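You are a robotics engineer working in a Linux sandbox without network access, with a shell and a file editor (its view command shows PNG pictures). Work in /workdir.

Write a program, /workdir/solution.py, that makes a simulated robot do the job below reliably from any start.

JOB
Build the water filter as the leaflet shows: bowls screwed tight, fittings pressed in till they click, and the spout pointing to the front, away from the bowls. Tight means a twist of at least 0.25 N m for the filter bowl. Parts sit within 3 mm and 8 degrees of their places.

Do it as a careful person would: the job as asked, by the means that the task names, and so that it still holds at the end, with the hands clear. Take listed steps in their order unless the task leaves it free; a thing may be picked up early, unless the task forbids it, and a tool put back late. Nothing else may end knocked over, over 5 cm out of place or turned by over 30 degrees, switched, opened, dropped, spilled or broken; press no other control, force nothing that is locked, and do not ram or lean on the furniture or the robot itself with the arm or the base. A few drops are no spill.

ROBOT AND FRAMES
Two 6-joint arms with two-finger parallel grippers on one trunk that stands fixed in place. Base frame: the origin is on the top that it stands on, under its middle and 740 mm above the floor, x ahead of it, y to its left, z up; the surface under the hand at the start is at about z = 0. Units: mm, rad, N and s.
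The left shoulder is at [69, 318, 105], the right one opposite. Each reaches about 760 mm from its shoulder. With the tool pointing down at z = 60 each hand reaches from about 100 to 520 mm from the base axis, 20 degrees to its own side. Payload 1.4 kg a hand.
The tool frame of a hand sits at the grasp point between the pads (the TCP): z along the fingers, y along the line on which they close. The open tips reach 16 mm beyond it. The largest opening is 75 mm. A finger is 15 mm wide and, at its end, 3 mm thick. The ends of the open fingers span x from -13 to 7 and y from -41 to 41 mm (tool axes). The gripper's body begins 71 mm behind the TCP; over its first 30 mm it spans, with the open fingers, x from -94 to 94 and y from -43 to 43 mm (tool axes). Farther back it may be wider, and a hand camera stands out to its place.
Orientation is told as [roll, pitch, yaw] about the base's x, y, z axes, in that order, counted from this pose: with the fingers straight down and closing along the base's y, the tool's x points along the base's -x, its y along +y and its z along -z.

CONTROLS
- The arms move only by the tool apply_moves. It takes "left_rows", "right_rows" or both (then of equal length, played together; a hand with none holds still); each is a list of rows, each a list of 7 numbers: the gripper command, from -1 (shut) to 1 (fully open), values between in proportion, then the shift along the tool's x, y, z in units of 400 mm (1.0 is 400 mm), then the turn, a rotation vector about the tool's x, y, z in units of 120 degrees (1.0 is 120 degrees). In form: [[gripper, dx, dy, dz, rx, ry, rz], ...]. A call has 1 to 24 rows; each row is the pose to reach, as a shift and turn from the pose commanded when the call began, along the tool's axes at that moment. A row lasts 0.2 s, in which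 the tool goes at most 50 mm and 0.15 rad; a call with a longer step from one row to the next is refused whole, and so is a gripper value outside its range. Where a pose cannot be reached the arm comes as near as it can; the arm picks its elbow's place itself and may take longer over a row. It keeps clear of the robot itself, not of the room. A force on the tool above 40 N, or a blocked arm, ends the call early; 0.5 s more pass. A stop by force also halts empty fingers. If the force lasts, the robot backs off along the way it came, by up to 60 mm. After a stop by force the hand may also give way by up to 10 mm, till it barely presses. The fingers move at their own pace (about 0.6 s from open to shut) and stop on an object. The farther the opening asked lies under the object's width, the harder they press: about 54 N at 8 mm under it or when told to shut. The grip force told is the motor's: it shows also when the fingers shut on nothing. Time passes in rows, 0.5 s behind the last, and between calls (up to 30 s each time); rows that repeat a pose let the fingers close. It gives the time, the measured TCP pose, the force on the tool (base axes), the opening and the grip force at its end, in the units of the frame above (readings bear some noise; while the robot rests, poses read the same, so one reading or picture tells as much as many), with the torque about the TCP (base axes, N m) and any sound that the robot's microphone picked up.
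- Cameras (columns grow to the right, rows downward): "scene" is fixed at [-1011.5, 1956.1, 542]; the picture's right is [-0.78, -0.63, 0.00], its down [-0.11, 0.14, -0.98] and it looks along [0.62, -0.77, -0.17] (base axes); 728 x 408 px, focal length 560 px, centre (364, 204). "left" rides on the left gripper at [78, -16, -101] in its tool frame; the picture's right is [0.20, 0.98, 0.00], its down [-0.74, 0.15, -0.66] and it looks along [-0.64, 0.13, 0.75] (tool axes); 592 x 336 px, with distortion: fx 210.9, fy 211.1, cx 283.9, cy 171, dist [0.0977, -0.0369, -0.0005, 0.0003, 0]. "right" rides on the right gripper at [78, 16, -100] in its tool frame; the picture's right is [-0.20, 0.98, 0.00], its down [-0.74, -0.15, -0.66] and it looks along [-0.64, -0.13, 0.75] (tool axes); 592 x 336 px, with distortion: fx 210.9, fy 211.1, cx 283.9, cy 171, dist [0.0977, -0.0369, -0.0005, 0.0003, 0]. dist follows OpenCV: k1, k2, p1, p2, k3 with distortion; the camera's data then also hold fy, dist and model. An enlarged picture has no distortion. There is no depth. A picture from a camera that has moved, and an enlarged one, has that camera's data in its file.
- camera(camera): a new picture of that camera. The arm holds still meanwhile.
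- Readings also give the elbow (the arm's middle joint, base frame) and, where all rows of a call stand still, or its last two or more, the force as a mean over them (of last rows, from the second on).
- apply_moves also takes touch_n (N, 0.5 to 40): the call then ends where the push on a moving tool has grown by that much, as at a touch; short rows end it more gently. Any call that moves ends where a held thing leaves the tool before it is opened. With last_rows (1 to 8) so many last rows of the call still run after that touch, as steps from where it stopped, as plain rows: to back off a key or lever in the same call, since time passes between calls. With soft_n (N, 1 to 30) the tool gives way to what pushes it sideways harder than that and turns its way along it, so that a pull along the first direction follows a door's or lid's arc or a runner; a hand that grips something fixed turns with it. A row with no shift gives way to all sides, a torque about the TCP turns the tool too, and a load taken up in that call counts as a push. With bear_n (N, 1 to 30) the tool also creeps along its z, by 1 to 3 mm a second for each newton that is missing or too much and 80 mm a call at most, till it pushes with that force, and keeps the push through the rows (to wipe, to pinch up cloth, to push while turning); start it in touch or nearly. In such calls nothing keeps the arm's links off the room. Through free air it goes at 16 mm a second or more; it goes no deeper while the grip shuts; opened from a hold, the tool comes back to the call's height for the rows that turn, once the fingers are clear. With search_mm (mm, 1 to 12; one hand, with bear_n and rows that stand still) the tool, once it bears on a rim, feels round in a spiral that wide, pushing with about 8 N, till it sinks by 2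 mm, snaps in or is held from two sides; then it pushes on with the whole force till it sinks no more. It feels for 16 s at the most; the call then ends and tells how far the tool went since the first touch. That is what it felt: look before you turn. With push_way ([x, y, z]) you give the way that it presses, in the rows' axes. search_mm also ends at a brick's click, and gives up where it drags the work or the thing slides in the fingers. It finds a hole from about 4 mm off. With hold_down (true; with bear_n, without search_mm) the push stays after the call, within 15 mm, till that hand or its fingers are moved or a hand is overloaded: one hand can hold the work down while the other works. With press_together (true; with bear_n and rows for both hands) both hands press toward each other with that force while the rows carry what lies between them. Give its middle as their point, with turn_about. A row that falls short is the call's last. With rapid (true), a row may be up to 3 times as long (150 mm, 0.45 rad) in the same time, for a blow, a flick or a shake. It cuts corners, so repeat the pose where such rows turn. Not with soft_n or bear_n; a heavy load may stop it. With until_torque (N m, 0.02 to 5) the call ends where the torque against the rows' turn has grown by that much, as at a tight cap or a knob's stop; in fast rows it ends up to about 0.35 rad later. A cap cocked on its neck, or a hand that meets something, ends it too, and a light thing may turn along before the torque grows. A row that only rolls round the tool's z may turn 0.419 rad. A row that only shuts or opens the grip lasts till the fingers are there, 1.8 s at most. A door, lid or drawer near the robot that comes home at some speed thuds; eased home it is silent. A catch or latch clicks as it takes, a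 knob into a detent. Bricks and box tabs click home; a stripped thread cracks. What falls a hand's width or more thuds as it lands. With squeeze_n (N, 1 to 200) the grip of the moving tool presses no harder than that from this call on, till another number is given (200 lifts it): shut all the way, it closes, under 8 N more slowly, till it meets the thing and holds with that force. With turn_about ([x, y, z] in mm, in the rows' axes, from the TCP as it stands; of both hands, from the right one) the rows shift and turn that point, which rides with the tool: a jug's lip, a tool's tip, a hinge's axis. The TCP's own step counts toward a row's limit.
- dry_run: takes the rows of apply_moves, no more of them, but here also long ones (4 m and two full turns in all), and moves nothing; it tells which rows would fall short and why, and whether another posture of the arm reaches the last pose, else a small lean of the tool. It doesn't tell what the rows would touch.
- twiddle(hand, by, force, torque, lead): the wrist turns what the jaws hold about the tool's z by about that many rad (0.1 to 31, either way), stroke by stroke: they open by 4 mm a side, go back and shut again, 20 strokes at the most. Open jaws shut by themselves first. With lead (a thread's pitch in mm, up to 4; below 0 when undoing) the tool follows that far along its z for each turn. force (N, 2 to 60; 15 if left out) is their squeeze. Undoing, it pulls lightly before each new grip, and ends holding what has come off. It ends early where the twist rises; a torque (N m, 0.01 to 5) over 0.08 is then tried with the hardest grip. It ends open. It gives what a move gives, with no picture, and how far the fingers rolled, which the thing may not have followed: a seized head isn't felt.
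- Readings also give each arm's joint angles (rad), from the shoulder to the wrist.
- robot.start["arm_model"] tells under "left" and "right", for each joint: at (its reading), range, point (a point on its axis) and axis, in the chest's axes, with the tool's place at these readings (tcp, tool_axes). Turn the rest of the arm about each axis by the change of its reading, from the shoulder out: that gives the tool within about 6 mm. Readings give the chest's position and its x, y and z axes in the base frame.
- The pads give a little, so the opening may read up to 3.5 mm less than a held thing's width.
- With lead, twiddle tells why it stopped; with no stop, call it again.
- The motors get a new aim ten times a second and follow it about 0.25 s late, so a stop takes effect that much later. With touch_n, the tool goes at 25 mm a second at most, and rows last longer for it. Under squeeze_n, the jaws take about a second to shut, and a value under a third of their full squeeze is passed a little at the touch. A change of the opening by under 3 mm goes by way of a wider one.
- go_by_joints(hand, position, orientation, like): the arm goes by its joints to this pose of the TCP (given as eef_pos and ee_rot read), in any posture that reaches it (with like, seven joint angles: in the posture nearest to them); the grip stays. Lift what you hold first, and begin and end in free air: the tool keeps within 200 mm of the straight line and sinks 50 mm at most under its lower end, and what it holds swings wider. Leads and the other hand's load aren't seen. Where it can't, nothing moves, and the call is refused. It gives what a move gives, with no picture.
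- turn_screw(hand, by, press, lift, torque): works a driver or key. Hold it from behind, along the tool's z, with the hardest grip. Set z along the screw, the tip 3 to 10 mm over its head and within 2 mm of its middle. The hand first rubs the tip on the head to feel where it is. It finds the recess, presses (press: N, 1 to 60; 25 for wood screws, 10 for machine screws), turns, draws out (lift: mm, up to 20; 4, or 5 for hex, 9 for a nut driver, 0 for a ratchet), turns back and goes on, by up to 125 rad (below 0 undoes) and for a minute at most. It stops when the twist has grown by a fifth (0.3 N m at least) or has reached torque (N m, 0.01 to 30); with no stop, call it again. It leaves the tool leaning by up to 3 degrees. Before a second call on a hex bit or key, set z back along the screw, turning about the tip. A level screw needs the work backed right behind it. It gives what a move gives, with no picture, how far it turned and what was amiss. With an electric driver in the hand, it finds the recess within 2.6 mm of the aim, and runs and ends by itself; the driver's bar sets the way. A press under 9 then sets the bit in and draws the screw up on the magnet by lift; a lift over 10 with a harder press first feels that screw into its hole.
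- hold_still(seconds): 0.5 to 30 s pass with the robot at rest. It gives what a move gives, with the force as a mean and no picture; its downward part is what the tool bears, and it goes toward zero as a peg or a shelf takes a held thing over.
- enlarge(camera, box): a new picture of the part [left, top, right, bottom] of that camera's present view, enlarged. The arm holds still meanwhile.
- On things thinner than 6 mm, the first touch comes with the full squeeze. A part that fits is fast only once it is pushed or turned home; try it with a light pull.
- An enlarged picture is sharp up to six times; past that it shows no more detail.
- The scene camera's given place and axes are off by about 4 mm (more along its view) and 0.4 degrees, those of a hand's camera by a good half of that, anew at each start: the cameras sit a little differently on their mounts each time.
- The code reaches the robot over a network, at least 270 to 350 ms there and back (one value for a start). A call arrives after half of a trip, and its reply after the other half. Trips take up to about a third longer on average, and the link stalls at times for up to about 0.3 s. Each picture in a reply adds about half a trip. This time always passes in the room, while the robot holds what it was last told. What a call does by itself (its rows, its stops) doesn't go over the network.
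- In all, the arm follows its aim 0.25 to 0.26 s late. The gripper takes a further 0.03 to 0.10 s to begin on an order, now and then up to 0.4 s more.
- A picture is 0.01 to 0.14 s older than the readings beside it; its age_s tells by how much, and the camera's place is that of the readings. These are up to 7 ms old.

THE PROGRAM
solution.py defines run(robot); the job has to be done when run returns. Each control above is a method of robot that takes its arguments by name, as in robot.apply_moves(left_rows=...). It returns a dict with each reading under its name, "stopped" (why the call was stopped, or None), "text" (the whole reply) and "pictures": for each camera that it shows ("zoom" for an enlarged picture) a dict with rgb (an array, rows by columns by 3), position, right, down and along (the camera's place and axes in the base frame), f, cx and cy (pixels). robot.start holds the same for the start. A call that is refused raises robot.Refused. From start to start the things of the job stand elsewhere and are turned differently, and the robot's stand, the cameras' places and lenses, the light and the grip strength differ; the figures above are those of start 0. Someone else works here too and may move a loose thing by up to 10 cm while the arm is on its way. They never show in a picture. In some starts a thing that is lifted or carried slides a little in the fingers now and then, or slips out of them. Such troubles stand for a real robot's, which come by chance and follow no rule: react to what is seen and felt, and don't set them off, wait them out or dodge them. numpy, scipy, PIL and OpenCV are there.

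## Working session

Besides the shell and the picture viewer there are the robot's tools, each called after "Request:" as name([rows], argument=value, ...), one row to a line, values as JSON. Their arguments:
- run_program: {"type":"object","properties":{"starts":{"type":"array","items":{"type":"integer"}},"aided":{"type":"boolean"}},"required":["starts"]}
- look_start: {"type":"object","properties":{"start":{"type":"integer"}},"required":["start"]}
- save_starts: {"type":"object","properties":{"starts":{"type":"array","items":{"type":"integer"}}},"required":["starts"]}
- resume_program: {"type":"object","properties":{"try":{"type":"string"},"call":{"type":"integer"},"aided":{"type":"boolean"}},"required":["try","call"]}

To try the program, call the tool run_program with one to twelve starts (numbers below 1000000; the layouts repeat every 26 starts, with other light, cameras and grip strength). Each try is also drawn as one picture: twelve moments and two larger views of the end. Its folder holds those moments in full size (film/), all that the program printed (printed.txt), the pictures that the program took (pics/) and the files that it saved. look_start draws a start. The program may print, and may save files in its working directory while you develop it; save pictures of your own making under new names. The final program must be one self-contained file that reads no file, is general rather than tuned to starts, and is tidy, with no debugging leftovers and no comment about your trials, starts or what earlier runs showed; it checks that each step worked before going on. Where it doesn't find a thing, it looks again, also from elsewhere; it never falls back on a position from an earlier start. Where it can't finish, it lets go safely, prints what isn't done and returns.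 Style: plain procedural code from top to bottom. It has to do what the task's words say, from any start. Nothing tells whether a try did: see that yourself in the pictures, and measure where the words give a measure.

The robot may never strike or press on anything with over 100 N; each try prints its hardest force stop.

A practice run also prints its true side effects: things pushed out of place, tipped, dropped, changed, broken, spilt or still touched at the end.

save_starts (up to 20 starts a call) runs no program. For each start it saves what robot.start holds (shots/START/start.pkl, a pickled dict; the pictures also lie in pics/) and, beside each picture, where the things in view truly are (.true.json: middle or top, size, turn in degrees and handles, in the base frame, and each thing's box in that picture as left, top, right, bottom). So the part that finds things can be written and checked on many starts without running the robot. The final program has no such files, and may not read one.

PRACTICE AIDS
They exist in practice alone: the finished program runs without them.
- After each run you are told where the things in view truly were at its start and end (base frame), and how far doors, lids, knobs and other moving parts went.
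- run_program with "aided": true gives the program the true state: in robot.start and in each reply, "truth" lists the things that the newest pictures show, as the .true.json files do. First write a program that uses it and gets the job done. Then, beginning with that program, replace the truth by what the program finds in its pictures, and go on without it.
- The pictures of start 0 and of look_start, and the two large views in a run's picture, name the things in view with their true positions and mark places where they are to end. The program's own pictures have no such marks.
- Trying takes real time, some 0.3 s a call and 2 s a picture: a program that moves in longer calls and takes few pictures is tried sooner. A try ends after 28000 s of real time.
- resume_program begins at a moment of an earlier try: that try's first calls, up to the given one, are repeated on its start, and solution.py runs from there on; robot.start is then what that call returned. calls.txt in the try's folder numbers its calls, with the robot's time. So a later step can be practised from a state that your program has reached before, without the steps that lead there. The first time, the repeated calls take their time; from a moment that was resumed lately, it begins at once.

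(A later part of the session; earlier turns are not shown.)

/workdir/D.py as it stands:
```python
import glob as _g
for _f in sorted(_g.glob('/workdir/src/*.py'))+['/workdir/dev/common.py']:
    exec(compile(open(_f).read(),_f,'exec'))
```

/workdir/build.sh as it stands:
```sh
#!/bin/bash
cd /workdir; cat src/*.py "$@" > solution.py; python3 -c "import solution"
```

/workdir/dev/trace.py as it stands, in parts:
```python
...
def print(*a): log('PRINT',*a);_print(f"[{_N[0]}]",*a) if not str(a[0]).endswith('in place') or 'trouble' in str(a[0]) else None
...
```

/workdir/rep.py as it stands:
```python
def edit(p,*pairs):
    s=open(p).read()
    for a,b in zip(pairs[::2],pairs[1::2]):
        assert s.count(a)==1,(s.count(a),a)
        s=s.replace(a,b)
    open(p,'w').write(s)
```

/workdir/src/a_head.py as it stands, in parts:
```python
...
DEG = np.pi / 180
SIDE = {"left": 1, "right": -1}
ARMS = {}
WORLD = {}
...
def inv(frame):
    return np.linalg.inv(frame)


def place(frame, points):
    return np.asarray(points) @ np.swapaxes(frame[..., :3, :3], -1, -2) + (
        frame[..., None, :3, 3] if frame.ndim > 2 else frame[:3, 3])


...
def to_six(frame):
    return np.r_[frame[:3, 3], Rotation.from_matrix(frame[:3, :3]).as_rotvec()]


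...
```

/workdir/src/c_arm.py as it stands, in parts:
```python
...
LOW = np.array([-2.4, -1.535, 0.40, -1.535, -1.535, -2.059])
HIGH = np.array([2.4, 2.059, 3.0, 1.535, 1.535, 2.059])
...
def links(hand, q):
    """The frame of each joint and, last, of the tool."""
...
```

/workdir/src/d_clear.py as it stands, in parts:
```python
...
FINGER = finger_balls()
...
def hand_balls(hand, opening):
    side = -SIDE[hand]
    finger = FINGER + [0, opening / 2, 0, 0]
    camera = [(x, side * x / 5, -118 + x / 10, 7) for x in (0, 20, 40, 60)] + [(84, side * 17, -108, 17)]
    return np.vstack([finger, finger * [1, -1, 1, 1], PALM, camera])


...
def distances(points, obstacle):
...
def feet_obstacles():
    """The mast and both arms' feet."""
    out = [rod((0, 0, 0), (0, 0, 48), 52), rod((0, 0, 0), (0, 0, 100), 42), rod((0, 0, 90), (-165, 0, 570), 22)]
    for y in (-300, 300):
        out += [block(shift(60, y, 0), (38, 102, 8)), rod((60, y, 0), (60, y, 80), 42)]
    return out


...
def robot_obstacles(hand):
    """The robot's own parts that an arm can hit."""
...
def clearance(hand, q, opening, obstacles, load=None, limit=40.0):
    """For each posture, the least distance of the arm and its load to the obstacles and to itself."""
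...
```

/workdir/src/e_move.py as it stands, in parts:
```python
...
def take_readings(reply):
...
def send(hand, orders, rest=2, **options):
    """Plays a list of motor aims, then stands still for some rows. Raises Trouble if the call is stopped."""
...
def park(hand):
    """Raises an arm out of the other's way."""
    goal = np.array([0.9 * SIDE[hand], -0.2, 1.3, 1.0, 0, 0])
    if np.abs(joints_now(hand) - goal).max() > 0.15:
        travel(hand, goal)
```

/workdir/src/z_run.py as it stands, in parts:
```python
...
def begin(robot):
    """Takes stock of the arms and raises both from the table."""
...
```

```bash
cd /workdir && cat > dev/m3.py <<'EOF'
import pickle
def dry(hand,qs,g):
    ch=inv(links(hand,ARMS[hand]['order'])[-1])@links(hand,np.array(qs))[-1]
    rows=[[g,*(to_six(c)/np.repeat([400,120*DEG],3)).tolist()] for c in ch]
    try: return WORLD['robot'].dry_run(**{hand+'_rows':rows})
    except WORLD['robot'].Refused as e: return {'text':'REFUSED '+str(e)}
def run(robot):
    begin(robot);WORLD['fixtures']=[]
    for h in SIDE: park(h)
    R=np.random.default_rng(int(abs(robot.start['left_eef_pos'][0]*1000+robot.start['right_eef_pos'][1]*10)))
    out=[]
    for hand in SIDE:
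        obs=robot_obstacles(hand);o=ARMS[hand]['order']
        q=R.uniform(LOW+0.05,HIGH-0.05,(60000,6));T=links(hand,q)[-1]
        k=(T[:,2,2]<-0.1)&(T[:,2,3]>10)&(T[:,2,3]<330)&(T[:,0,3]>-20)&((T[:,2,3]<120)|(R.random(len(q))<0.3));q=q[k]
        c=clearance(hand,q,43,obs,limit=80);q=q[(c>-25)&(c<25)]
        n=0
        while n<450:
            b=q[R.integers(len(q))]
            a=np.clip(b+R.normal(size=(40,6))*0.25,LOW+.05,HIGH-.05);a=a[clearance(hand,a,75,obs,limit=80)>55]
            a=[x for x in a[:4] if clearance(hand,np.linspace(o,x,12),75,obs,limit=80).min()>45]
            if not a: continue
            path=np.vstack([np.linspace(o,a[0],11)[1:],np.linspace(a[0],b,15)[1:]]);g=[1.0,0.15][n%2]
            out.append((hand,path,g,dry(hand,path,g)['text']));n+=1
    pickle.dump(({h:ARMS[h]['read'] for h in SIDE},{h:ARMS[h]['width'] for h in SIDE},out),open('dry.pkl','wb'))
    # a real move that falls short
    hand='left';arm=ARMS[hand]
    def raw(qs):
        ch=inv(links(hand,arm['order'])[-1])@links(hand,np.array(qs))[-1]
        r=robot.apply_moves(left_rows=[[1.0,*(to_six(c)/np.repeat([400,120*DEG],3)).tolist()] for c in ch]);take_readings(r)
        print([l for l in r['text'].splitlines() if not l.startswith(('left_','right_','chest','time'))],r['stopped'],[k for k in r if not k.startswith(('left_','right_'))],arm['read'].round(2).tolist(),qs[-1].round(2).tolist());arm['order']=qs[-1]
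    if robot.start['left_eef_pos'][0]>0:
        a=np.array([-1.0,-0.1,1.3,1.3,0,0]);send(hand,[a])
        b=np.array([-1.7,-0.1,1.3,1.3,0,0])
        raw(np.linspace(a,b,13)[1:]);raw(np.array([b,b]));raw(np.linspace(b,a,13)[1:])
EOF
./build.sh dev/m3.py
```

```text
(no output)
```

Request:
run_program(starts=[1,3,25])

```text
start 1: the program ran to its end; ended at 331 s after 910 calls; force stops 0; side effects: none; picture: runs/027_start1/film.png
truly, at the start (base frame, mm): filter base middle [450.0, 97.0, 36.0], turned -84.0 degrees; seal ring middle [208.0, 310.0, 23.0], turned 96.0 degrees; sediment cartridge middle [425.0, 373.0, 43.0], turned 42.0 degrees; seal ring middle [218.0, 224.0, 23.0], turned 96.0 degrees; carbon cartridge middle [330.0, 285.0, 43.0], turned -50.0 degrees; seal ring middle [227.0, 139.0, 23.0], turned 96.0 degrees; ceramic cartridge middle [558.0, 303.0, 43.0], turned 84.0 degrees; filter bowl middle [306.0, -191.0, 54.0], turned 71.0 degrees; filter bowl middle [406.0, -180.0, 54.0], turned 107.0 degrees; filter bowl middle [490.0, -134.0, 54.0], turned 76.0 degrees; hose nipple middle [184.0, -25.0, 23.0], turned 154.0 degrees; blue knob middle [134.0, -100.0, 17.0], turned 115.0 degrees; red knob middle [309.0, 16.0, 17.0], turned 68.0 degrees; spout middle [238.0, -130.0, 73.0], turned 0.0 degrees; corner post middle [410.0, -260.0, 50.0], turned 90.0 degrees; glass peg middle [454.0, -260.0, 60.0], turned 90.0 degrees
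truly, at the end (base frame, mm): filter base middle [450.0, 97.0, 36.0], turned -84.0 degrees; seal ring middle [208.0, 310.0, 23.0], turned 96.0 degrees; sediment cartridge middle [425.0, 373.0, 43.0], turned 42.0 degrees; seal ring middle [218.0, 224.0, 23.0], turned 96.0 degrees; carbon cartridge middle [330.0, 285.0, 43.0], turned -50.0 degrees; seal ring middle [227.0, 139.0, 23.0], turned 96.0 degrees; ceramic cartridge middle [558.0, 303.0, 43.0], turned 84.0 degrees; filter bowl middle [306.0, -191.0, 54.0], turned 71.0 degrees; filter bowl middle [406.0, -180.0, 54.0], turned 107.0 degrees; filter bowl middle [490.0, -134.0, 54.0], turned 76.0 degrees; hose nipple middle [184.0, -25.0, 23.0], turned 154.0 degrees; blue knob middle [134.0, -100.0, 17.0], turned 115.0 degrees; red knob middle [309.0, 16.0, 17.0], turned 68.0 degrees; spout middle [238.0, -130.0, 73.0], turned 0.0 degrees; fittings block middle [238.0, -40.0, 10.0], turned -90.0 degrees; ring board middle [218.0, 224.0, 12.0], turned -84.0 degrees
["left joints allow a turn about the tool's z of: [0.349, -2.094]"] None ['stopped', 'text', 'time', "left joints allow a turn about the tool's z of", 'chest position', 'chest axes', 'pictures'] [-1.69, -0.11, 1.29, 1.29, -0.01, -0.01] [-1.7, -0.1, 1.3, 1.3, 0.0, 0.0]
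["left joints allow a turn about the tool's z of: [0.349, -2.094]"] None ['stopped', 'text', 'time', "left joints allow a turn about the tool's z of", 'chest position', 'chest axes', 'pictures'] [-1.69, -0.11, 1.29, 1.29, -0.01, -0.01] [-1.7, -0.1, 1.3, 1.3, 0.0, 0.0]
["left joints allow a turn about the tool's z of: [2.094, -2.094]"] None ['stopped', 'text', 'time', "left joints allow a turn about the tool's z of", 'chest position', 'chest axes', 'pictures'] [-1.01, -0.09, 1.29, 1.29, 0.0, -0.0] [-1.0, -0.1, 1.3, 1.3, 0.0, 0.0]

start 3: the program ran to its end; ended at 386 s after 910 calls; force stops 0; side effects: none; picture: runs/027_start3/film.png
truly, at the start (base frame, mm): filter base middle [322.0, 99.0, 36.0], turned -86.0 degrees; seal ring middle [188.0, 314.0, 23.0], turned 89.0 degrees; sediment cartridge middle [269.0, 365.0, 43.0], turned 176.0 degrees; seal ring middle [187.0, 228.0, 23.0], turned 89.0 degrees; carbon cartridge middle [438.0, 262.0, 43.0], turned -13.0 degrees; seal ring middle [186.0, 142.0, 23.0], turned 89.0 degrees; ceramic cartridge middle [93.0, 122.0, 43.0], turned -114.0 degrees; filter bowl middle [290.0, -128.0, 54.0], turned -91.0 degrees; filter bowl middle [365.0, -160.0, 54.0], turned 74.0 degrees; filter bowl middle [441.0, -73.0, 54.0], turned 95.0 degrees; hose nipple middle [118.0, 51.0, 23.0], turned 18.0 degrees; blue knob middle [125.0, 4.0, 17.0], turned -149.0 degrees; red knob middle [34.0, 160.0, 17.0], turned 97.0 degrees; spout middle [178.0, -142.0, 11.0], turned 16.0 degrees; glass peg middle [403.0, -260.0, 60.0], turned 90.0 degrees; corner post middle [360.0, -260.0, 50.0], turned 90.0 degrees
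truly, at the end (base frame, mm): filter base middle [322.0, 99.0, 36.0], turned -86.0 degrees; seal ring middle [188.0, 314.0, 23.0], turned 89.0 degrees; sediment cartridge middle [269.0, 365.0, 43.0], turned 176.0 degrees; seal ring middle [187.0, 228.0, 23.0], turned 89.0 degrees; carbon cartridge middle [438.0, 262.0, 43.0], turned -13.0 degrees; seal ring middle [186.0, 142.0, 23.0], turned 89.0 degrees; filter bowl middle [290.0, -128.0, 54.0], turned -91.0 degrees; filter bowl middle [365.0, -160.0, 54.0], turned 74.0 degrees; filter bowl middle [441.0, -73.0, 54.0], turned 95.0 degrees; red knob middle [34.0, 160.0, 17.0], turned 97.0 degrees; spout middle [178.0, -142.0, 11.0], turned 16.0 degrees; fittings block middle [188.0, -40.0, 10.0], turned -90.0 degrees; ring board middle [187.0, 228.0, 12.0], turned -91.0 degrees; corner post middle [228.0, -260.0, 50.0], turned 90.0 degrees; corner post middle [272.0, -260.0, 50.0], turned 90.0 degrees; plate hoop middle [266.0, -808.0, 47.0], turned 0.0 degrees
["left joints allow a turn about the tool's z of: [0.349, -2.094]"] None ['stopped', 'text', 'time', "left joints allow a turn about the tool's z of", 'chest position', 'chest axes', 'pictures'] [-1.69, -0.11, 1.31, 1.29, -0.01, -0.0] [-1.7, -0.1, 1.3, 1.3, 0.0, 0.0]
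["left joints allow a turn about the tool's z of: [0.349, -2.094]"] None ['stopped', 'text', 'time', "left joints allow a turn about the tool's z of", 'chest position', 'chest axes', 'pictures'] [-1.69, -0.11, 1.31, 1.29, -0.01, -0.0] [-1.7, -0.1, 1.3, 1.3, 0.0, 0.0]
["left joints allow a turn about the tool's z of: [2.094, -2.094]"] None ['stopped', 'text', 'time', "left joints allow a turn about the tool's z of", 'chest position', 'chest axes', 'pictures'] [-1.0, -0.09, 1.3, 1.29, -0.0, -0.0] [-1.0, -0.1, 1.3, 1.3, 0.0, 0.0]

start 25: the program ran to its end; ended at 384 s after 910 calls; force stops 0; side effects: none; picture: runs/027_start25/film.png
truly, at the start (base frame, mm): filter base middle [357.0, 317.0, 36.0], turned -90.0 degrees; seal ring middle [230.0, 536.0, 23.0], turned 92.0 degrees; sediment cartridge middle [408.0, 532.0, 43.0], turned 140.0 degrees; seal ring middle [233.0, 450.0, 23.0], turned 92.0 degrees; carbon cartridge middle [341.0, 550.0, 43.0], turned -113.0 degrees; seal ring middle [236.0, 364.0, 23.0], turned 92.0 degrees; ceramic cartridge middle [483.0, 539.0, 43.0], turned 30.0 degrees; filter bowl middle [321.0, 95.0, 54.0], turned 90.0 degrees; filter bowl middle [416.0, 108.0, 54.0], turned 85.0 degrees; filter bowl middle [540.0, 75.0, 54.0], turned 73.0 degrees; hose nipple middle [123.0, 416.0, 23.0], turned -56.0 degrees; blue knob middle [145.0, 303.0, 17.0], turned 171.0 degrees; red knob middle [380.0, 37.0, 17.0], turned -77.0 degrees; spout middle [253.0, 92.0, 73.0], turned -1.0 degrees; drip tray middle [411.0, -310.0, 11.0], turned -90.0 degrees; long rail middle [267.0, -310.0, 7.0], turned -90.0 degrees
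truly, at the end (base frame, mm): filter base middle [357.0, 317.0, 36.0], turned -90.0 degrees; seal ring middle [230.0, 536.0, 23.0], turned 92.0 degrees; sediment cartridge middle [408.0, 532.0, 43.0], turned 140.0 degrees; seal ring middle [233.0, 450.0, 23.0], turned 92.0 degrees; carbon cartridge middle [341.0, 550.0, 43.0], turned -113.0 degrees; seal ring middle [236.0, 364.0, 23.0], turned 92.0 degrees; ceramic cartridge middle [483.0, 539.0, 43.0], turned 30.0 degrees; filter bowl middle [321.0, 95.0, 54.0], turned 90.0 degrees; filter bowl middle [540.0, 75.0, 54.0], turned 73.0 degrees; hose nipple middle [123.0, 416.0, 23.0], turned -56.0 degrees; blue knob middle [145.0, 303.0, 17.0], turned 171.0 degrees; spout middle [253.0, 92.0, 73.0], turned -1.0 degrees; corner post middle [278.0, -10.0, 50.0], turned 90.0 degrees; drain stopper middle [234.0, -10.0, 26.0], turned 90.0 degrees; peg block middle [366.0, -10.0, 11.0], turned -90.0 degrees; fittings block middle [255.0, 182.0, 10.0], turned -91.0 degrees
["left joints allow a turn about the tool's z of: [0.349, -2.094]"] None ['stopped', 'text', 'time', "left joints allow a turn about the tool's z of", 'chest position', 'chest axes', 'pictures'] [-1.69, -0.11, 1.32, 1.29, -0.02, -0.01] [-1.7, -0.1, 1.3, 1.3, 0.0, 0.0]
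["left joints allow a turn about the tool's z of: [0.349, -2.094]"] None ['stopped', 'text', 'time', "left joints allow a turn about the tool's z of", 'chest position', 'chest axes', 'pictures'] [-1.69, -0.11, 1.31, 1.29, -0.01, -0.01] [-1.7, -0.1, 1.3, 1.3, 0.0, 0.0]
["left joints allow a turn about the tool's z of: [2.094, -2.094]"] None ['stopped', 'text', 'time', "left joints allow a turn about the tool's z of", 'chest position', 'chest axes', 'pictures'] [-1.0, -0.08, 1.28, 1.29, 0.0, 0.0] [-1.0, -0.1, 1.3, 1.3, 0.0, 0.0]
```

```bash
cd /workdir && cat > t8.py <<'EOF'
from D import *
import re,collections
for h in SIDE: ARMS[h]={'error':np.zeros(24),'play':np.zeros(6),'read':np.array([.9*SIDE[h],-.2,1.3,1,0,0])}
def data():
    ok=[];bad=[];C=collections.Counter()
    for f in sorted(glob.glob('runs/027_*/dry.pkl')):
        rd,w,out=pickle.load(open(f,'rb'))
        for hand,path,g,t in out:
            s=SIDE[hand]
            if 'REFUSED' in t: C['ref']+=1;continue
            m=re.search(r'short: row ([\d, ]+) \(row (\d+): ([^;]*); short by ([\d.]+)',t)
            k=int(m[2])-1 if m else 24;C[m[3][:28] if m else 'ok']+=1
            ok+=[(s,g,*q) for q in path[max(k-4,0):k]]
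            if m: bad.append((s,g,*path[k],float(m[4]),1 if 'body' in m[3] else 2 if 'other' in m[3] else 0,k))
    return np.array(ok),np.array(bad),C
if __name__=='__main__':
    ok,bad,C=data();print(C,len(ok),len(bad))
    for kind in (1,2,0):
      for s,hand in((1,'left'),(-1,'right')):
        b=bad[(bad[:,0]==s)&(bad[:,9]==kind)];c=clearance(hand,b[:,2:8],75,robot_obstacles(hand),limit=99)
        print(kind,hand,len(b),np.percentile(c,[5,25,50,75,90,95,99,100]))
    for s,hand in((1,'left'),(-1,'right')):
        b=ok[ok[:,0]==s];print(np.percentile(clearance(hand,b[:,2:8],75,robot_obstacles(hand),limit=99),[0,1,5,25,50]))
EOF
python3 t8.py
```

```text
Counter({'the arm would meet the robot': 1550, 'ok': 780, 'joint 4 at its end (1 is at ': 151, 'the arm would meet the other': 90, 'joint 6 at its end (1 is at ': 55, 'joint 3 at its end (1 is at ': 22, "the arm can't take that pose": 14, 'joint 5 at its end (1 is at ': 14, 'joint 4, 5 at its end (1 is ': 8, 'joint 4, 6 at its end (1 is ': 6, 'the arm is stretched': 5, 'joint 5, 6 at its end (1 is ': 3, 'joint 2, 3 at its end (1 is ': 1, 'joint 3, 6 at its end (1 is ': 1}) 10799 1920
1 left 796 [-11.   -1.9   4.2  12.   26.9  35.7  65.8  88.1]
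1 right 754 [-10.4  -1.7   3.7  10.8  23.7  32.8  55.5  88.5]
2 left 46 [-14.9  -1.9   3.8  16.2  30.1  35.9  80.8  99. ]
2 right 44 [-25.   -8.1  -0.6  11.1  32.7  59.7  87.4  90.3]
0 left 126 [43.3 63.3 83.3 99.  99.  99.  99.  99. ]
0 right 154 [33.1 65.4 86.2 99.  99.  99.  99.  99. ]
[-22.7  -7.9   0.3  13.6  23.5]
[-24.6  -7.7   1.9  13.8  23.2]
```

```bash
cd /workdir && cat > t.py <<'EOF'
from t8 import *
ok,bad,C=data()
b=bad[bad[:,9]==0];print(np.bincount(b[:,10].astype(int)))
np.set_printoptions(precision=2)
for r in b[:16]: print(r[[0,2,3,4,5,6,7,8,10]], links('left' if r[0]>0 else 'right',r[2:8])[-1][:3,3].round())
print()
b=bad[(bad[:,9]==1)&(bad[:,0]==1)];c=clearance('left',b[:,2:8],75,robot_obstacles('left'),limit=99);print(np.bincount(b[:,10].astype(int)))
for r,x in list(zip(b[c>33],c[c>33]))[:16]: print(r[[2,3,4,5,6,7,8,10]], links('left',r[2:8])[-1][:3,3].round(),x.round())
EOF
python3 t.py
```

```text
[  0   0   0   1   0   0   5  16  89 114   7  11   2   4  10   7   4   3   1   3   1   0   2]
[ 1.   -1.26  0.45  1.87 -0.2  -0.43 -1.49 90.    9.  ] [ 202. -244.   93.]
[ 1.   -0.87  0.41  2.21  0.69 -0.78 -1.27 48.    9.  ] [155.  52. -52.]
[ 1.   -1.28 -0.67  2.33  1.03  0.36 -1.55 31.    9.  ] [213. 139. 158.]
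[ 1.   -0.85  0.45  2.02  1.17  0.59 -1.08 21.    8.  ] [302. 213.  30.]
[ 1.   -1.67 -0.6   2.41  1.03  1.14 -1.36 37.    9.  ] [214. 138. 221.]
[ 1.   -1.48  0.03  2.35  1.1   0.57 -0.79  5.   15.  ] [189. 167.  57.]
[ 1.   -1.12  0.25  2.01  1.22  0.49 -1.04 10.   11.  ] [258. 147.  67.]
[ 1.   -0.91  0.12  2.26  1.38  1.17 -0.98 18.    7.  ] [304. 258. 159.]
[ 1.   -1.93 -0.76  2.14  1.22  0.16 -0.62 40.    9.  ] [ 53. 134. 182.]
[ 1.   -0.8   0.95  0.67  1.22 -1.25 -1.71 74.    8.  ] [ 332. -186.  147.]
[ 1.   -1.49  0.4   0.61  1.14  0.48 -1.89 95.    9.  ] [ 211. -166.  429.]
[ 1.   -1.35 -0.65  2.7   0.97  1.44 -1.47  8.   11.  ] [250. 232. 203.]
[ 1.   -1.24 -0.97  1.64  1.02  0.11  0.46 42.    6.  ] [106. 165. 416.]
[ 1.   -1.24 -0.42  2.04  1.22  0.16 -1.23 40.    7.  ] [194. 121. 168.]
[ 1.   -1.8  -0.44  1.46  1.28  0.29 -1.1  12.   14.  ] [ 91.  50. 361.]
[ 1.   -1.57 -0.13  2.02  1.15  0.7  -1.07 42.    9.  ] [198.  66. 170.]

[  0   0   0   0   0   0   0   0   0   7   0   3   5   3  22  22  36  78  79  84 107 127 119 104]
[-0.49 -0.67  2.39  1.31 -1.12 -2.01 47.    9.  ] [127. 114. 156.] 67.0
[ 0.95 -0.65  2.77  0.16  0.89 -0.03  7.   17.  ] [ 75. 544.  90.] 39.0
[-0.93  0.31  1.94  0.67 -1.21 -0.88 20.   18.  ] [145. -56.  82.] 71.0
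[-0.89 -0.9   2.45  1.11 -0.38 -1.53 13.   14.  ] [150. 155. 117.] 37.0
[ 1.12  0.35  2.22  1.41  0.61  1.53 10.   15.  ] [ 58. 432.  23.] 33.0
[-1.27 -0.09  2.4   1.21  1.07  1.19 10.   17.  ] [221. 209.  78.] 38.0
[ 1.71 -0.11  2.39  1.26 -1.08 -1.47  4.   16.  ] [166. 453.  78.] 35.0
[-0.96 -0.31  2.63 -0.37 -1.07 -0.91 13.   15.  ] [139. -36. 138.] 65.0
[-0.97  1.15  1.49  1.05 -1.47 -1.12 12.   11.  ] [125. -77. -74.] 78.0
[ 1.71 -0.14  2.3   1.36 -0.49 -1.57 10.   14.  ] [ 81. 435.  56.] 35.0
[ 1.04  0.67  2.23  1.34 -0.61 -1.14  7.   17.  ] [156. 343.  -3.] 39.0
[-0.59 -0.29  2.44  0.96 -1.25 -1.73 13.   15.  ] [141.  71. 106.] 88.0
[-1.42  0.13  2.05 -0.29 -0.34 -1.17 17.   14.  ] [ 120. -212.  183.] 48.0
[ 1.43 -0.98  2.76  0.77  0.15 -1.02  7.   14.  ] [ 23. 470.  53.] 34.0
[-1.35  0.18  2.4  -1.13 -0.75 -0.66 16.   12.  ] [  71. -174.  184.] 57.0
[ 2.28 -0.03  2.11  1.48 -0.23  1.77 20.    9.  ] [  9. 483.  93.] 59.0
```

```bash
cd /workdir && python3 - <<'EOF'
import sys; sys.path.insert(0,'/workdir')
from rep import edit
edit('t8.py',"""            m=re.search(""","""            rv=np.array([to_six(c)[3:] for c in inv(links(hand,rd[hand])[-1])@links(hand,path)[-1]])
            if np.linalg.norm(rv,axis=1).max()>2.85: C['wrap']+=1;continue
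            m=re.search(""")
EOF
cat > t.py <<'EOF'
from t8 import *
ok,bad,C=data();print(C)
def mirror(a):
    q=a[:,2:8].copy();q[a[:,0]<0]*=[-1,1,1,1,-1,-1];return q
pickle.dump((mirror(ok),ok[:,1],mirror(bad),bad[:,1],bad[:,8:]),open('tmp/dry.pkl','wb'))
EOF
python3 t.py
cat > t9.py <<'EOF'
from t8 import *
Q,G,B,GB,X=pickle.load(open('tmp/dry.pkl','rb'))
k=X[:,1]==1;B,GB,X=B[k],GB[k],X[k]
def table(q):
    _, shoulder, elbow, pitch, swing, _, tool = links('left', q)
    hb=hand_balls('left',75);nf=2*len(FINGER)
    groups={'tip':(tool,hb[:nf][hb[:nf,2]>-30]),'fback':(tool,hb[:nf][hb[:nf,2]<=-30]),'palm':(tool,hb[nf:nf+12]),'motor':(tool,hb[nf+12:nf+16]),'stalk':(tool,hb[-5:-1]),'cam':(tool,hb[-1:]),
      'j5':(swing,np.array([(55,0,0,36.)])),'pitch':(pitch,np.array([(0,0,0,42.),(45,0,-35,30)])),'fore':(elbow,np.array([(x,0,55,38.) for x in (0,60,120,180)]))}
    F=feet_obstacles();out={}
    for g,(fr,b) in groups.items():
        p=place(fr,b[:,:3])
        for n,ob in zip(('mast0','mast1','pole','plate','foot'),(F[0],F[1],F[2],F[5],F[6])): out[g,n]=(distances(p,ob)-b[:,3]).min(1)
        if g not in('fore','pitch'):
            loc=place(inv(shoulder),p);out[g,'upper']=(np.linalg.norm(loc-np.clip(loc,[0,0,0],[0,0,264]),axis=-1)-42-b[:,3]).min(1)
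    return out
a,b=table(Q),table(B);expl=np.zeros(len(B),bool)
for key in a:
    m=np.sort(a[key])[[0,3,20]];hit=b[key]<m[1];expl|=hit
    if hit.sum()>3: print(key,m,hit.sum())
print(expl.mean())
EOF
python3 t9.py
```

```text
Counter({'the arm would meet the robot': 1304, 'ok': 715, 'wrap': 611, 'the arm would meet the other': 65, "the arm can't take that pose": 3, 'joint 4 at its end (1 is at ': 2})
('tip', 'mast0') [-5.2 -1.4  3.1] 21
('tip', 'mast1') [-7.9 -5.2 -1.6] 21
('tip', 'pole') [-2.4 -0.6  4.7] 10
('tip', 'plate') [-10.8  -9.4  -3.4] 4
('tip', 'foot') [-5.1 -0.6 13.3] 5
('tip', 'upper') [4.8 5.8 9.2] 46
('fback', 'mast0') [-2.5  4.  12.6] 9
('fback', 'mast1') [-9.1 -3.7  2.5] 15
('fback', 'pole') [ 1.9  3.7 11.9] 15
('fback', 'upper') [5.1 5.9 8.5] 124
('palm', 'pole') [10.6 18.2 26.7] 10
('palm', 'plate') [-9.5 -6.5  3.9] 8
('palm', 'upper') [ 2.7  7.9 12.3] 19
('motor', 'mast1') [-7.4 -0.9  8.8] 4
('motor', 'pole') [ 1.9  5.8 12.9] 9
('motor', 'upper') [-2.2  2.3  6.3] 34
('stalk', 'mast0') [10.  17.3 31.2] 7
('stalk', 'mast1') [-4.5  0.9 15.3] 4
('stalk', 'pole') [-3.  -0.9 11.4] 10
('stalk', 'upper') [1.1 4.6 9.7] 15
('cam', 'mast0') [-5.3 -1.7  8.3] 7
('cam', 'mast1') [-12.6 -10.9  -4.3] 11
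('cam', 'pole') [-5.6 -3.9  2.3] 21
('cam', 'upper') [-8.6 -7.4 -3.5] 31
('j5', 'pole') [-4.9  0.5  7. ] 9
('j5', 'plate') [12.1 17.1 39.5] 5
('j5', 'foot') [32.2 55.6 72. ] 5
('j5', 'upper') [26.1 33.8 45.4] 7
('pitch', 'pole') [ 5.   8.5 14.8] 13
('pitch', 'plate') [29.1 43.9 63.5] 5
0.299079754601227
```

```bash
cd /workdir && cat > t10.py <<'EOF'
from t8 import *
Q,G,B,GB,X=pickle.load(open('tmp/dry.pkl','rb'))
k=X[:,1]==1;B,GB,X=B[k],GB[k],X[k]
q=np.vstack([Q,B]);y=np.r_[np.ones(len(Q)),-np.ones(len(B))];g=np.r_[G,GB]
L=np.array(links('left',q)+(np.tile(np.eye(4),(len(q),1,1)),))  # 0 base 1 shoulder 2 elbow 3 pitch 4 swing 5 roll 6 tool 7 world
def fitm(S,Sl,C,Cl,iters=2500,lr=0.5,seed=0,train=None):
    R=np.random.default_rng(seed);S=np.array(S,float);C=np.array(C,float);Sl=np.array(Sl);Cl=np.array(Cl)
    allow=np.where((Cl[None]<=1)&(Sl[:,None]<=3),1e4,0)
    def dist(i):
        FS=L[Sl][:,i];FC=L[Cl][:,i]
        p=np.einsum('snij,sj->nsi',FS[...,:3,:3],S[:,:3])+FS[...,:3,3].transpose(1,0,2)
        a=np.einsum('cnij,cj->nci',FC[...,:3,:3],C[:,:3])+FC[...,:3,3].transpose(1,0,2)
        b=np.einsum('cnij,cj->nci',FC[...,:3,:3],C[:,3:6])+FC[...,:3,3].transpose(1,0,2)
        ab=(b-a)[:,None];ap=p[:,:,None]-a[:,None];t=np.clip((ap*ab).sum(-1)/((ab*ab).sum(-1)+1e-6),0,1)
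        v=ap-t[...,None]*ab;n=np.linalg.norm(v,axis=-1)
        return n-S[:,3,None]-C[:,6]+allow,v/n[...,None],t,FS,FC
    m=[0,0];vv=[0,0];pos=np.nonzero((y>0)&train)[0];neg=np.nonzero((y<0)&train)[0]
    for it in range(iters):
        i=np.r_[R.choice(pos,192),R.choice(neg,96)];d,u,t,FS,FC=dist(i);T=max(4*(1-it/iters*1.3),0.5)
        dm=d.min((1,2));w=np.exp(-(d-dm[:,None,None])/T);w/=w.sum((1,2),keepdims=True)
        e=-y[i]/(1+np.exp(np.clip(y[i]*dm/1.5,-30,30)));w=w*e[:,None,None]
        gS=np.c_[np.einsum('nsi,snij->sj',(w[...,None]*u).sum(2),FS[...,:3,:3]),-w.sum((0,2))]
        gC=np.c_[-np.einsum('nci,cnij->cj',((w*(1-t))[...,None]*u).sum(1),FC[...,:3,:3]),-np.einsum('nci,cnij->cj',((w*t)[...,None]*u).sum(1),FC[...,:3,:3]),-w.sum((0,1))]
        for n,(P,gr) in enumerate(((S,gS),(C,gC))):
            m[n]=0.9*m[n]+0.1*gr;vv[n]=0.99*vv[n]+0.01*gr**2;P-=lr*(1-0.9*it/iters)*m[n]/(np.sqrt(vv[n])+0.1)
    d=np.concatenate([dist(np.arange(a,min(a+1000,len(q))))[0] for a in range(0,len(q),1000)]);dm=d.min((1,2))
    for nm,mask in(('train',train),('test',~train)):
        if mask.any(): print(nm,'ok pct',np.percentile(dm[mask&(y>0)],[0,.5,2,5,10]),'bad pct',np.percentile(dm[mask&(y<0)],[50,75,90,95,99,100]))
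    act=d[y<0].reshape((y<0).sum(),-1).argmin(1)
    for s,l,c in zip(S,Sl,np.bincount(act//len(C),minlength=len(S))): print('S',l,s.round(),c)
    for s,l,c in zip(C,Cl,np.bincount(act%len(C),minlength=len(C))): print('C',l,s.round(),c)
    for gg in (1.0,0.15): print(gg,np.percentile(dm[(g==gg)&(y<0)],[25,50,75,90]),np.percentile(dm[(g==gg)&(y>0)],[1,5]))
    return S,C,dm
if __name__=='__main__':
    S=[(0,s*y0,z,r) for s in(1,-1) for y0,z,r in((38,8,10),(42,-25,16),(45,-55,18))]+[(x,s*45,z,16) for s in(1,-1) for x,z in((-40,-45),(-80,-60))]+[(-44,0,z,35) for z in(-75,-105,-135,-165)]+[(84,-17,-108,20),(40,-8,-114,12),(-90,0,-90,20),(0,0,-75,20)]
    Sl=[6]*len(S);S+=[(55,0,0,36),(0,0,0,42),(45,0,-35,30),(180,0,55,38),(100,0,55,38)];Sl+=[4,3,3,2,2]
    C=[(0,0,0,0,0,20,52),(0,0,0,0,0,80,42),(0,0,90,-165,0,570,22),(60,215,0,60,385,0,25),(60,300,0,60,300,60,42),(0,0,0,0,0,264,42),(0,-20,0,0,20,0,42),(0,0,0,0,0,-30,42),(-30,0,100,30,0,100,30)];Cl=[7,7,7,7,7,1,1,0,7]
    fitm(S,Sl,C,Cl,train=np.random.default_rng(0).random(len(q))<0.8)
EOF
time python3 t10.py
```

```text
train ok pct [-44.4 -10.3  -3.5  -0.5   1.8] bad pct [-4.8 -2.4 -0.3  0.8 20.3 64.1]
test ok pct [-37.2 -13.8  -3.5  -0.8   1.6] bad pct [-4.7 -1.8  0.6  2.   6.3 48.8]
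S 6 [ 0. 41.  9.  8.] 90
S 6 [ -5.  40. -34.  17.] 67
S 6 [ -4.  53. -61.  13.] 133
S 6 [  4. -38.  11.   5.] 63
S 6 [  5. -52. -34.   4.] 30
S 6 [  2. -60. -59.   4.] 55
S 6 [-38.  50. -62.  16.] 53
S 6 [-76.  54. -56.  13.] 75
S 6 [-29. -46. -62.  18.] 32
S 6 [-80. -48. -61.  18.] 34
S 6 [-30. -25. -39.  35.] 31
S 6 [-34.   5. -91.  32.] 12
S 6 [ -48.   -0. -119.   29.] 13
S 6 [ -43.    2. -177.   30.] 23
S 6 [  84.  -17. -110.   16.] 520
S 6 [  38.   -5. -121.   -1.] 10
S 6 [-82.  -0. -97.  18.] 7
S 6 [-11.  -6. -77.   9.] 0
S 4 [77. -0.  2. 29.] 12
S 3 [-11. -19.  53.  47.] 9
S 3 [ 24. -19. -11.  37.] 9
S 2 [170.   5.  47.  37.] 3
S 2 [ 36. -47.  -1.  76.] 23
C 7 [-7. 14. 20.  8. -4. 33. 47.] 50
C 7 [-4. -1.  1.  0.  2. 79. 34.] 35
C 7 [  -0.   -2.   90. -173.    8.  565.   22.] 87
C 7 [ 64. 225.  39.  60. 374.  40.  38.] 454
C 7 [ 41. 298.   9.  60. 300.  61.  29.] 1
C 1 [  3.   1. -11. -19.  -0. 263.  40.] 182
C 1 [-3. -4. -4. -3.  5. 43. 48.] 402
C 0 [ -1.  13.  -7. -13. -14. -38.  50.] 76
C 7 [-28.  -1.  91.  73.  -4. 152. -17.] 17
1.0 [-7.3 -4.5 -2.3  0. ] [-5.6 -0.5]
0.15 [-7.9 -5.  -2.4 -0.3] [-8.1 -0.7]
real	0m29.449s
user	0m29.542s
sys	0m0.104s
```

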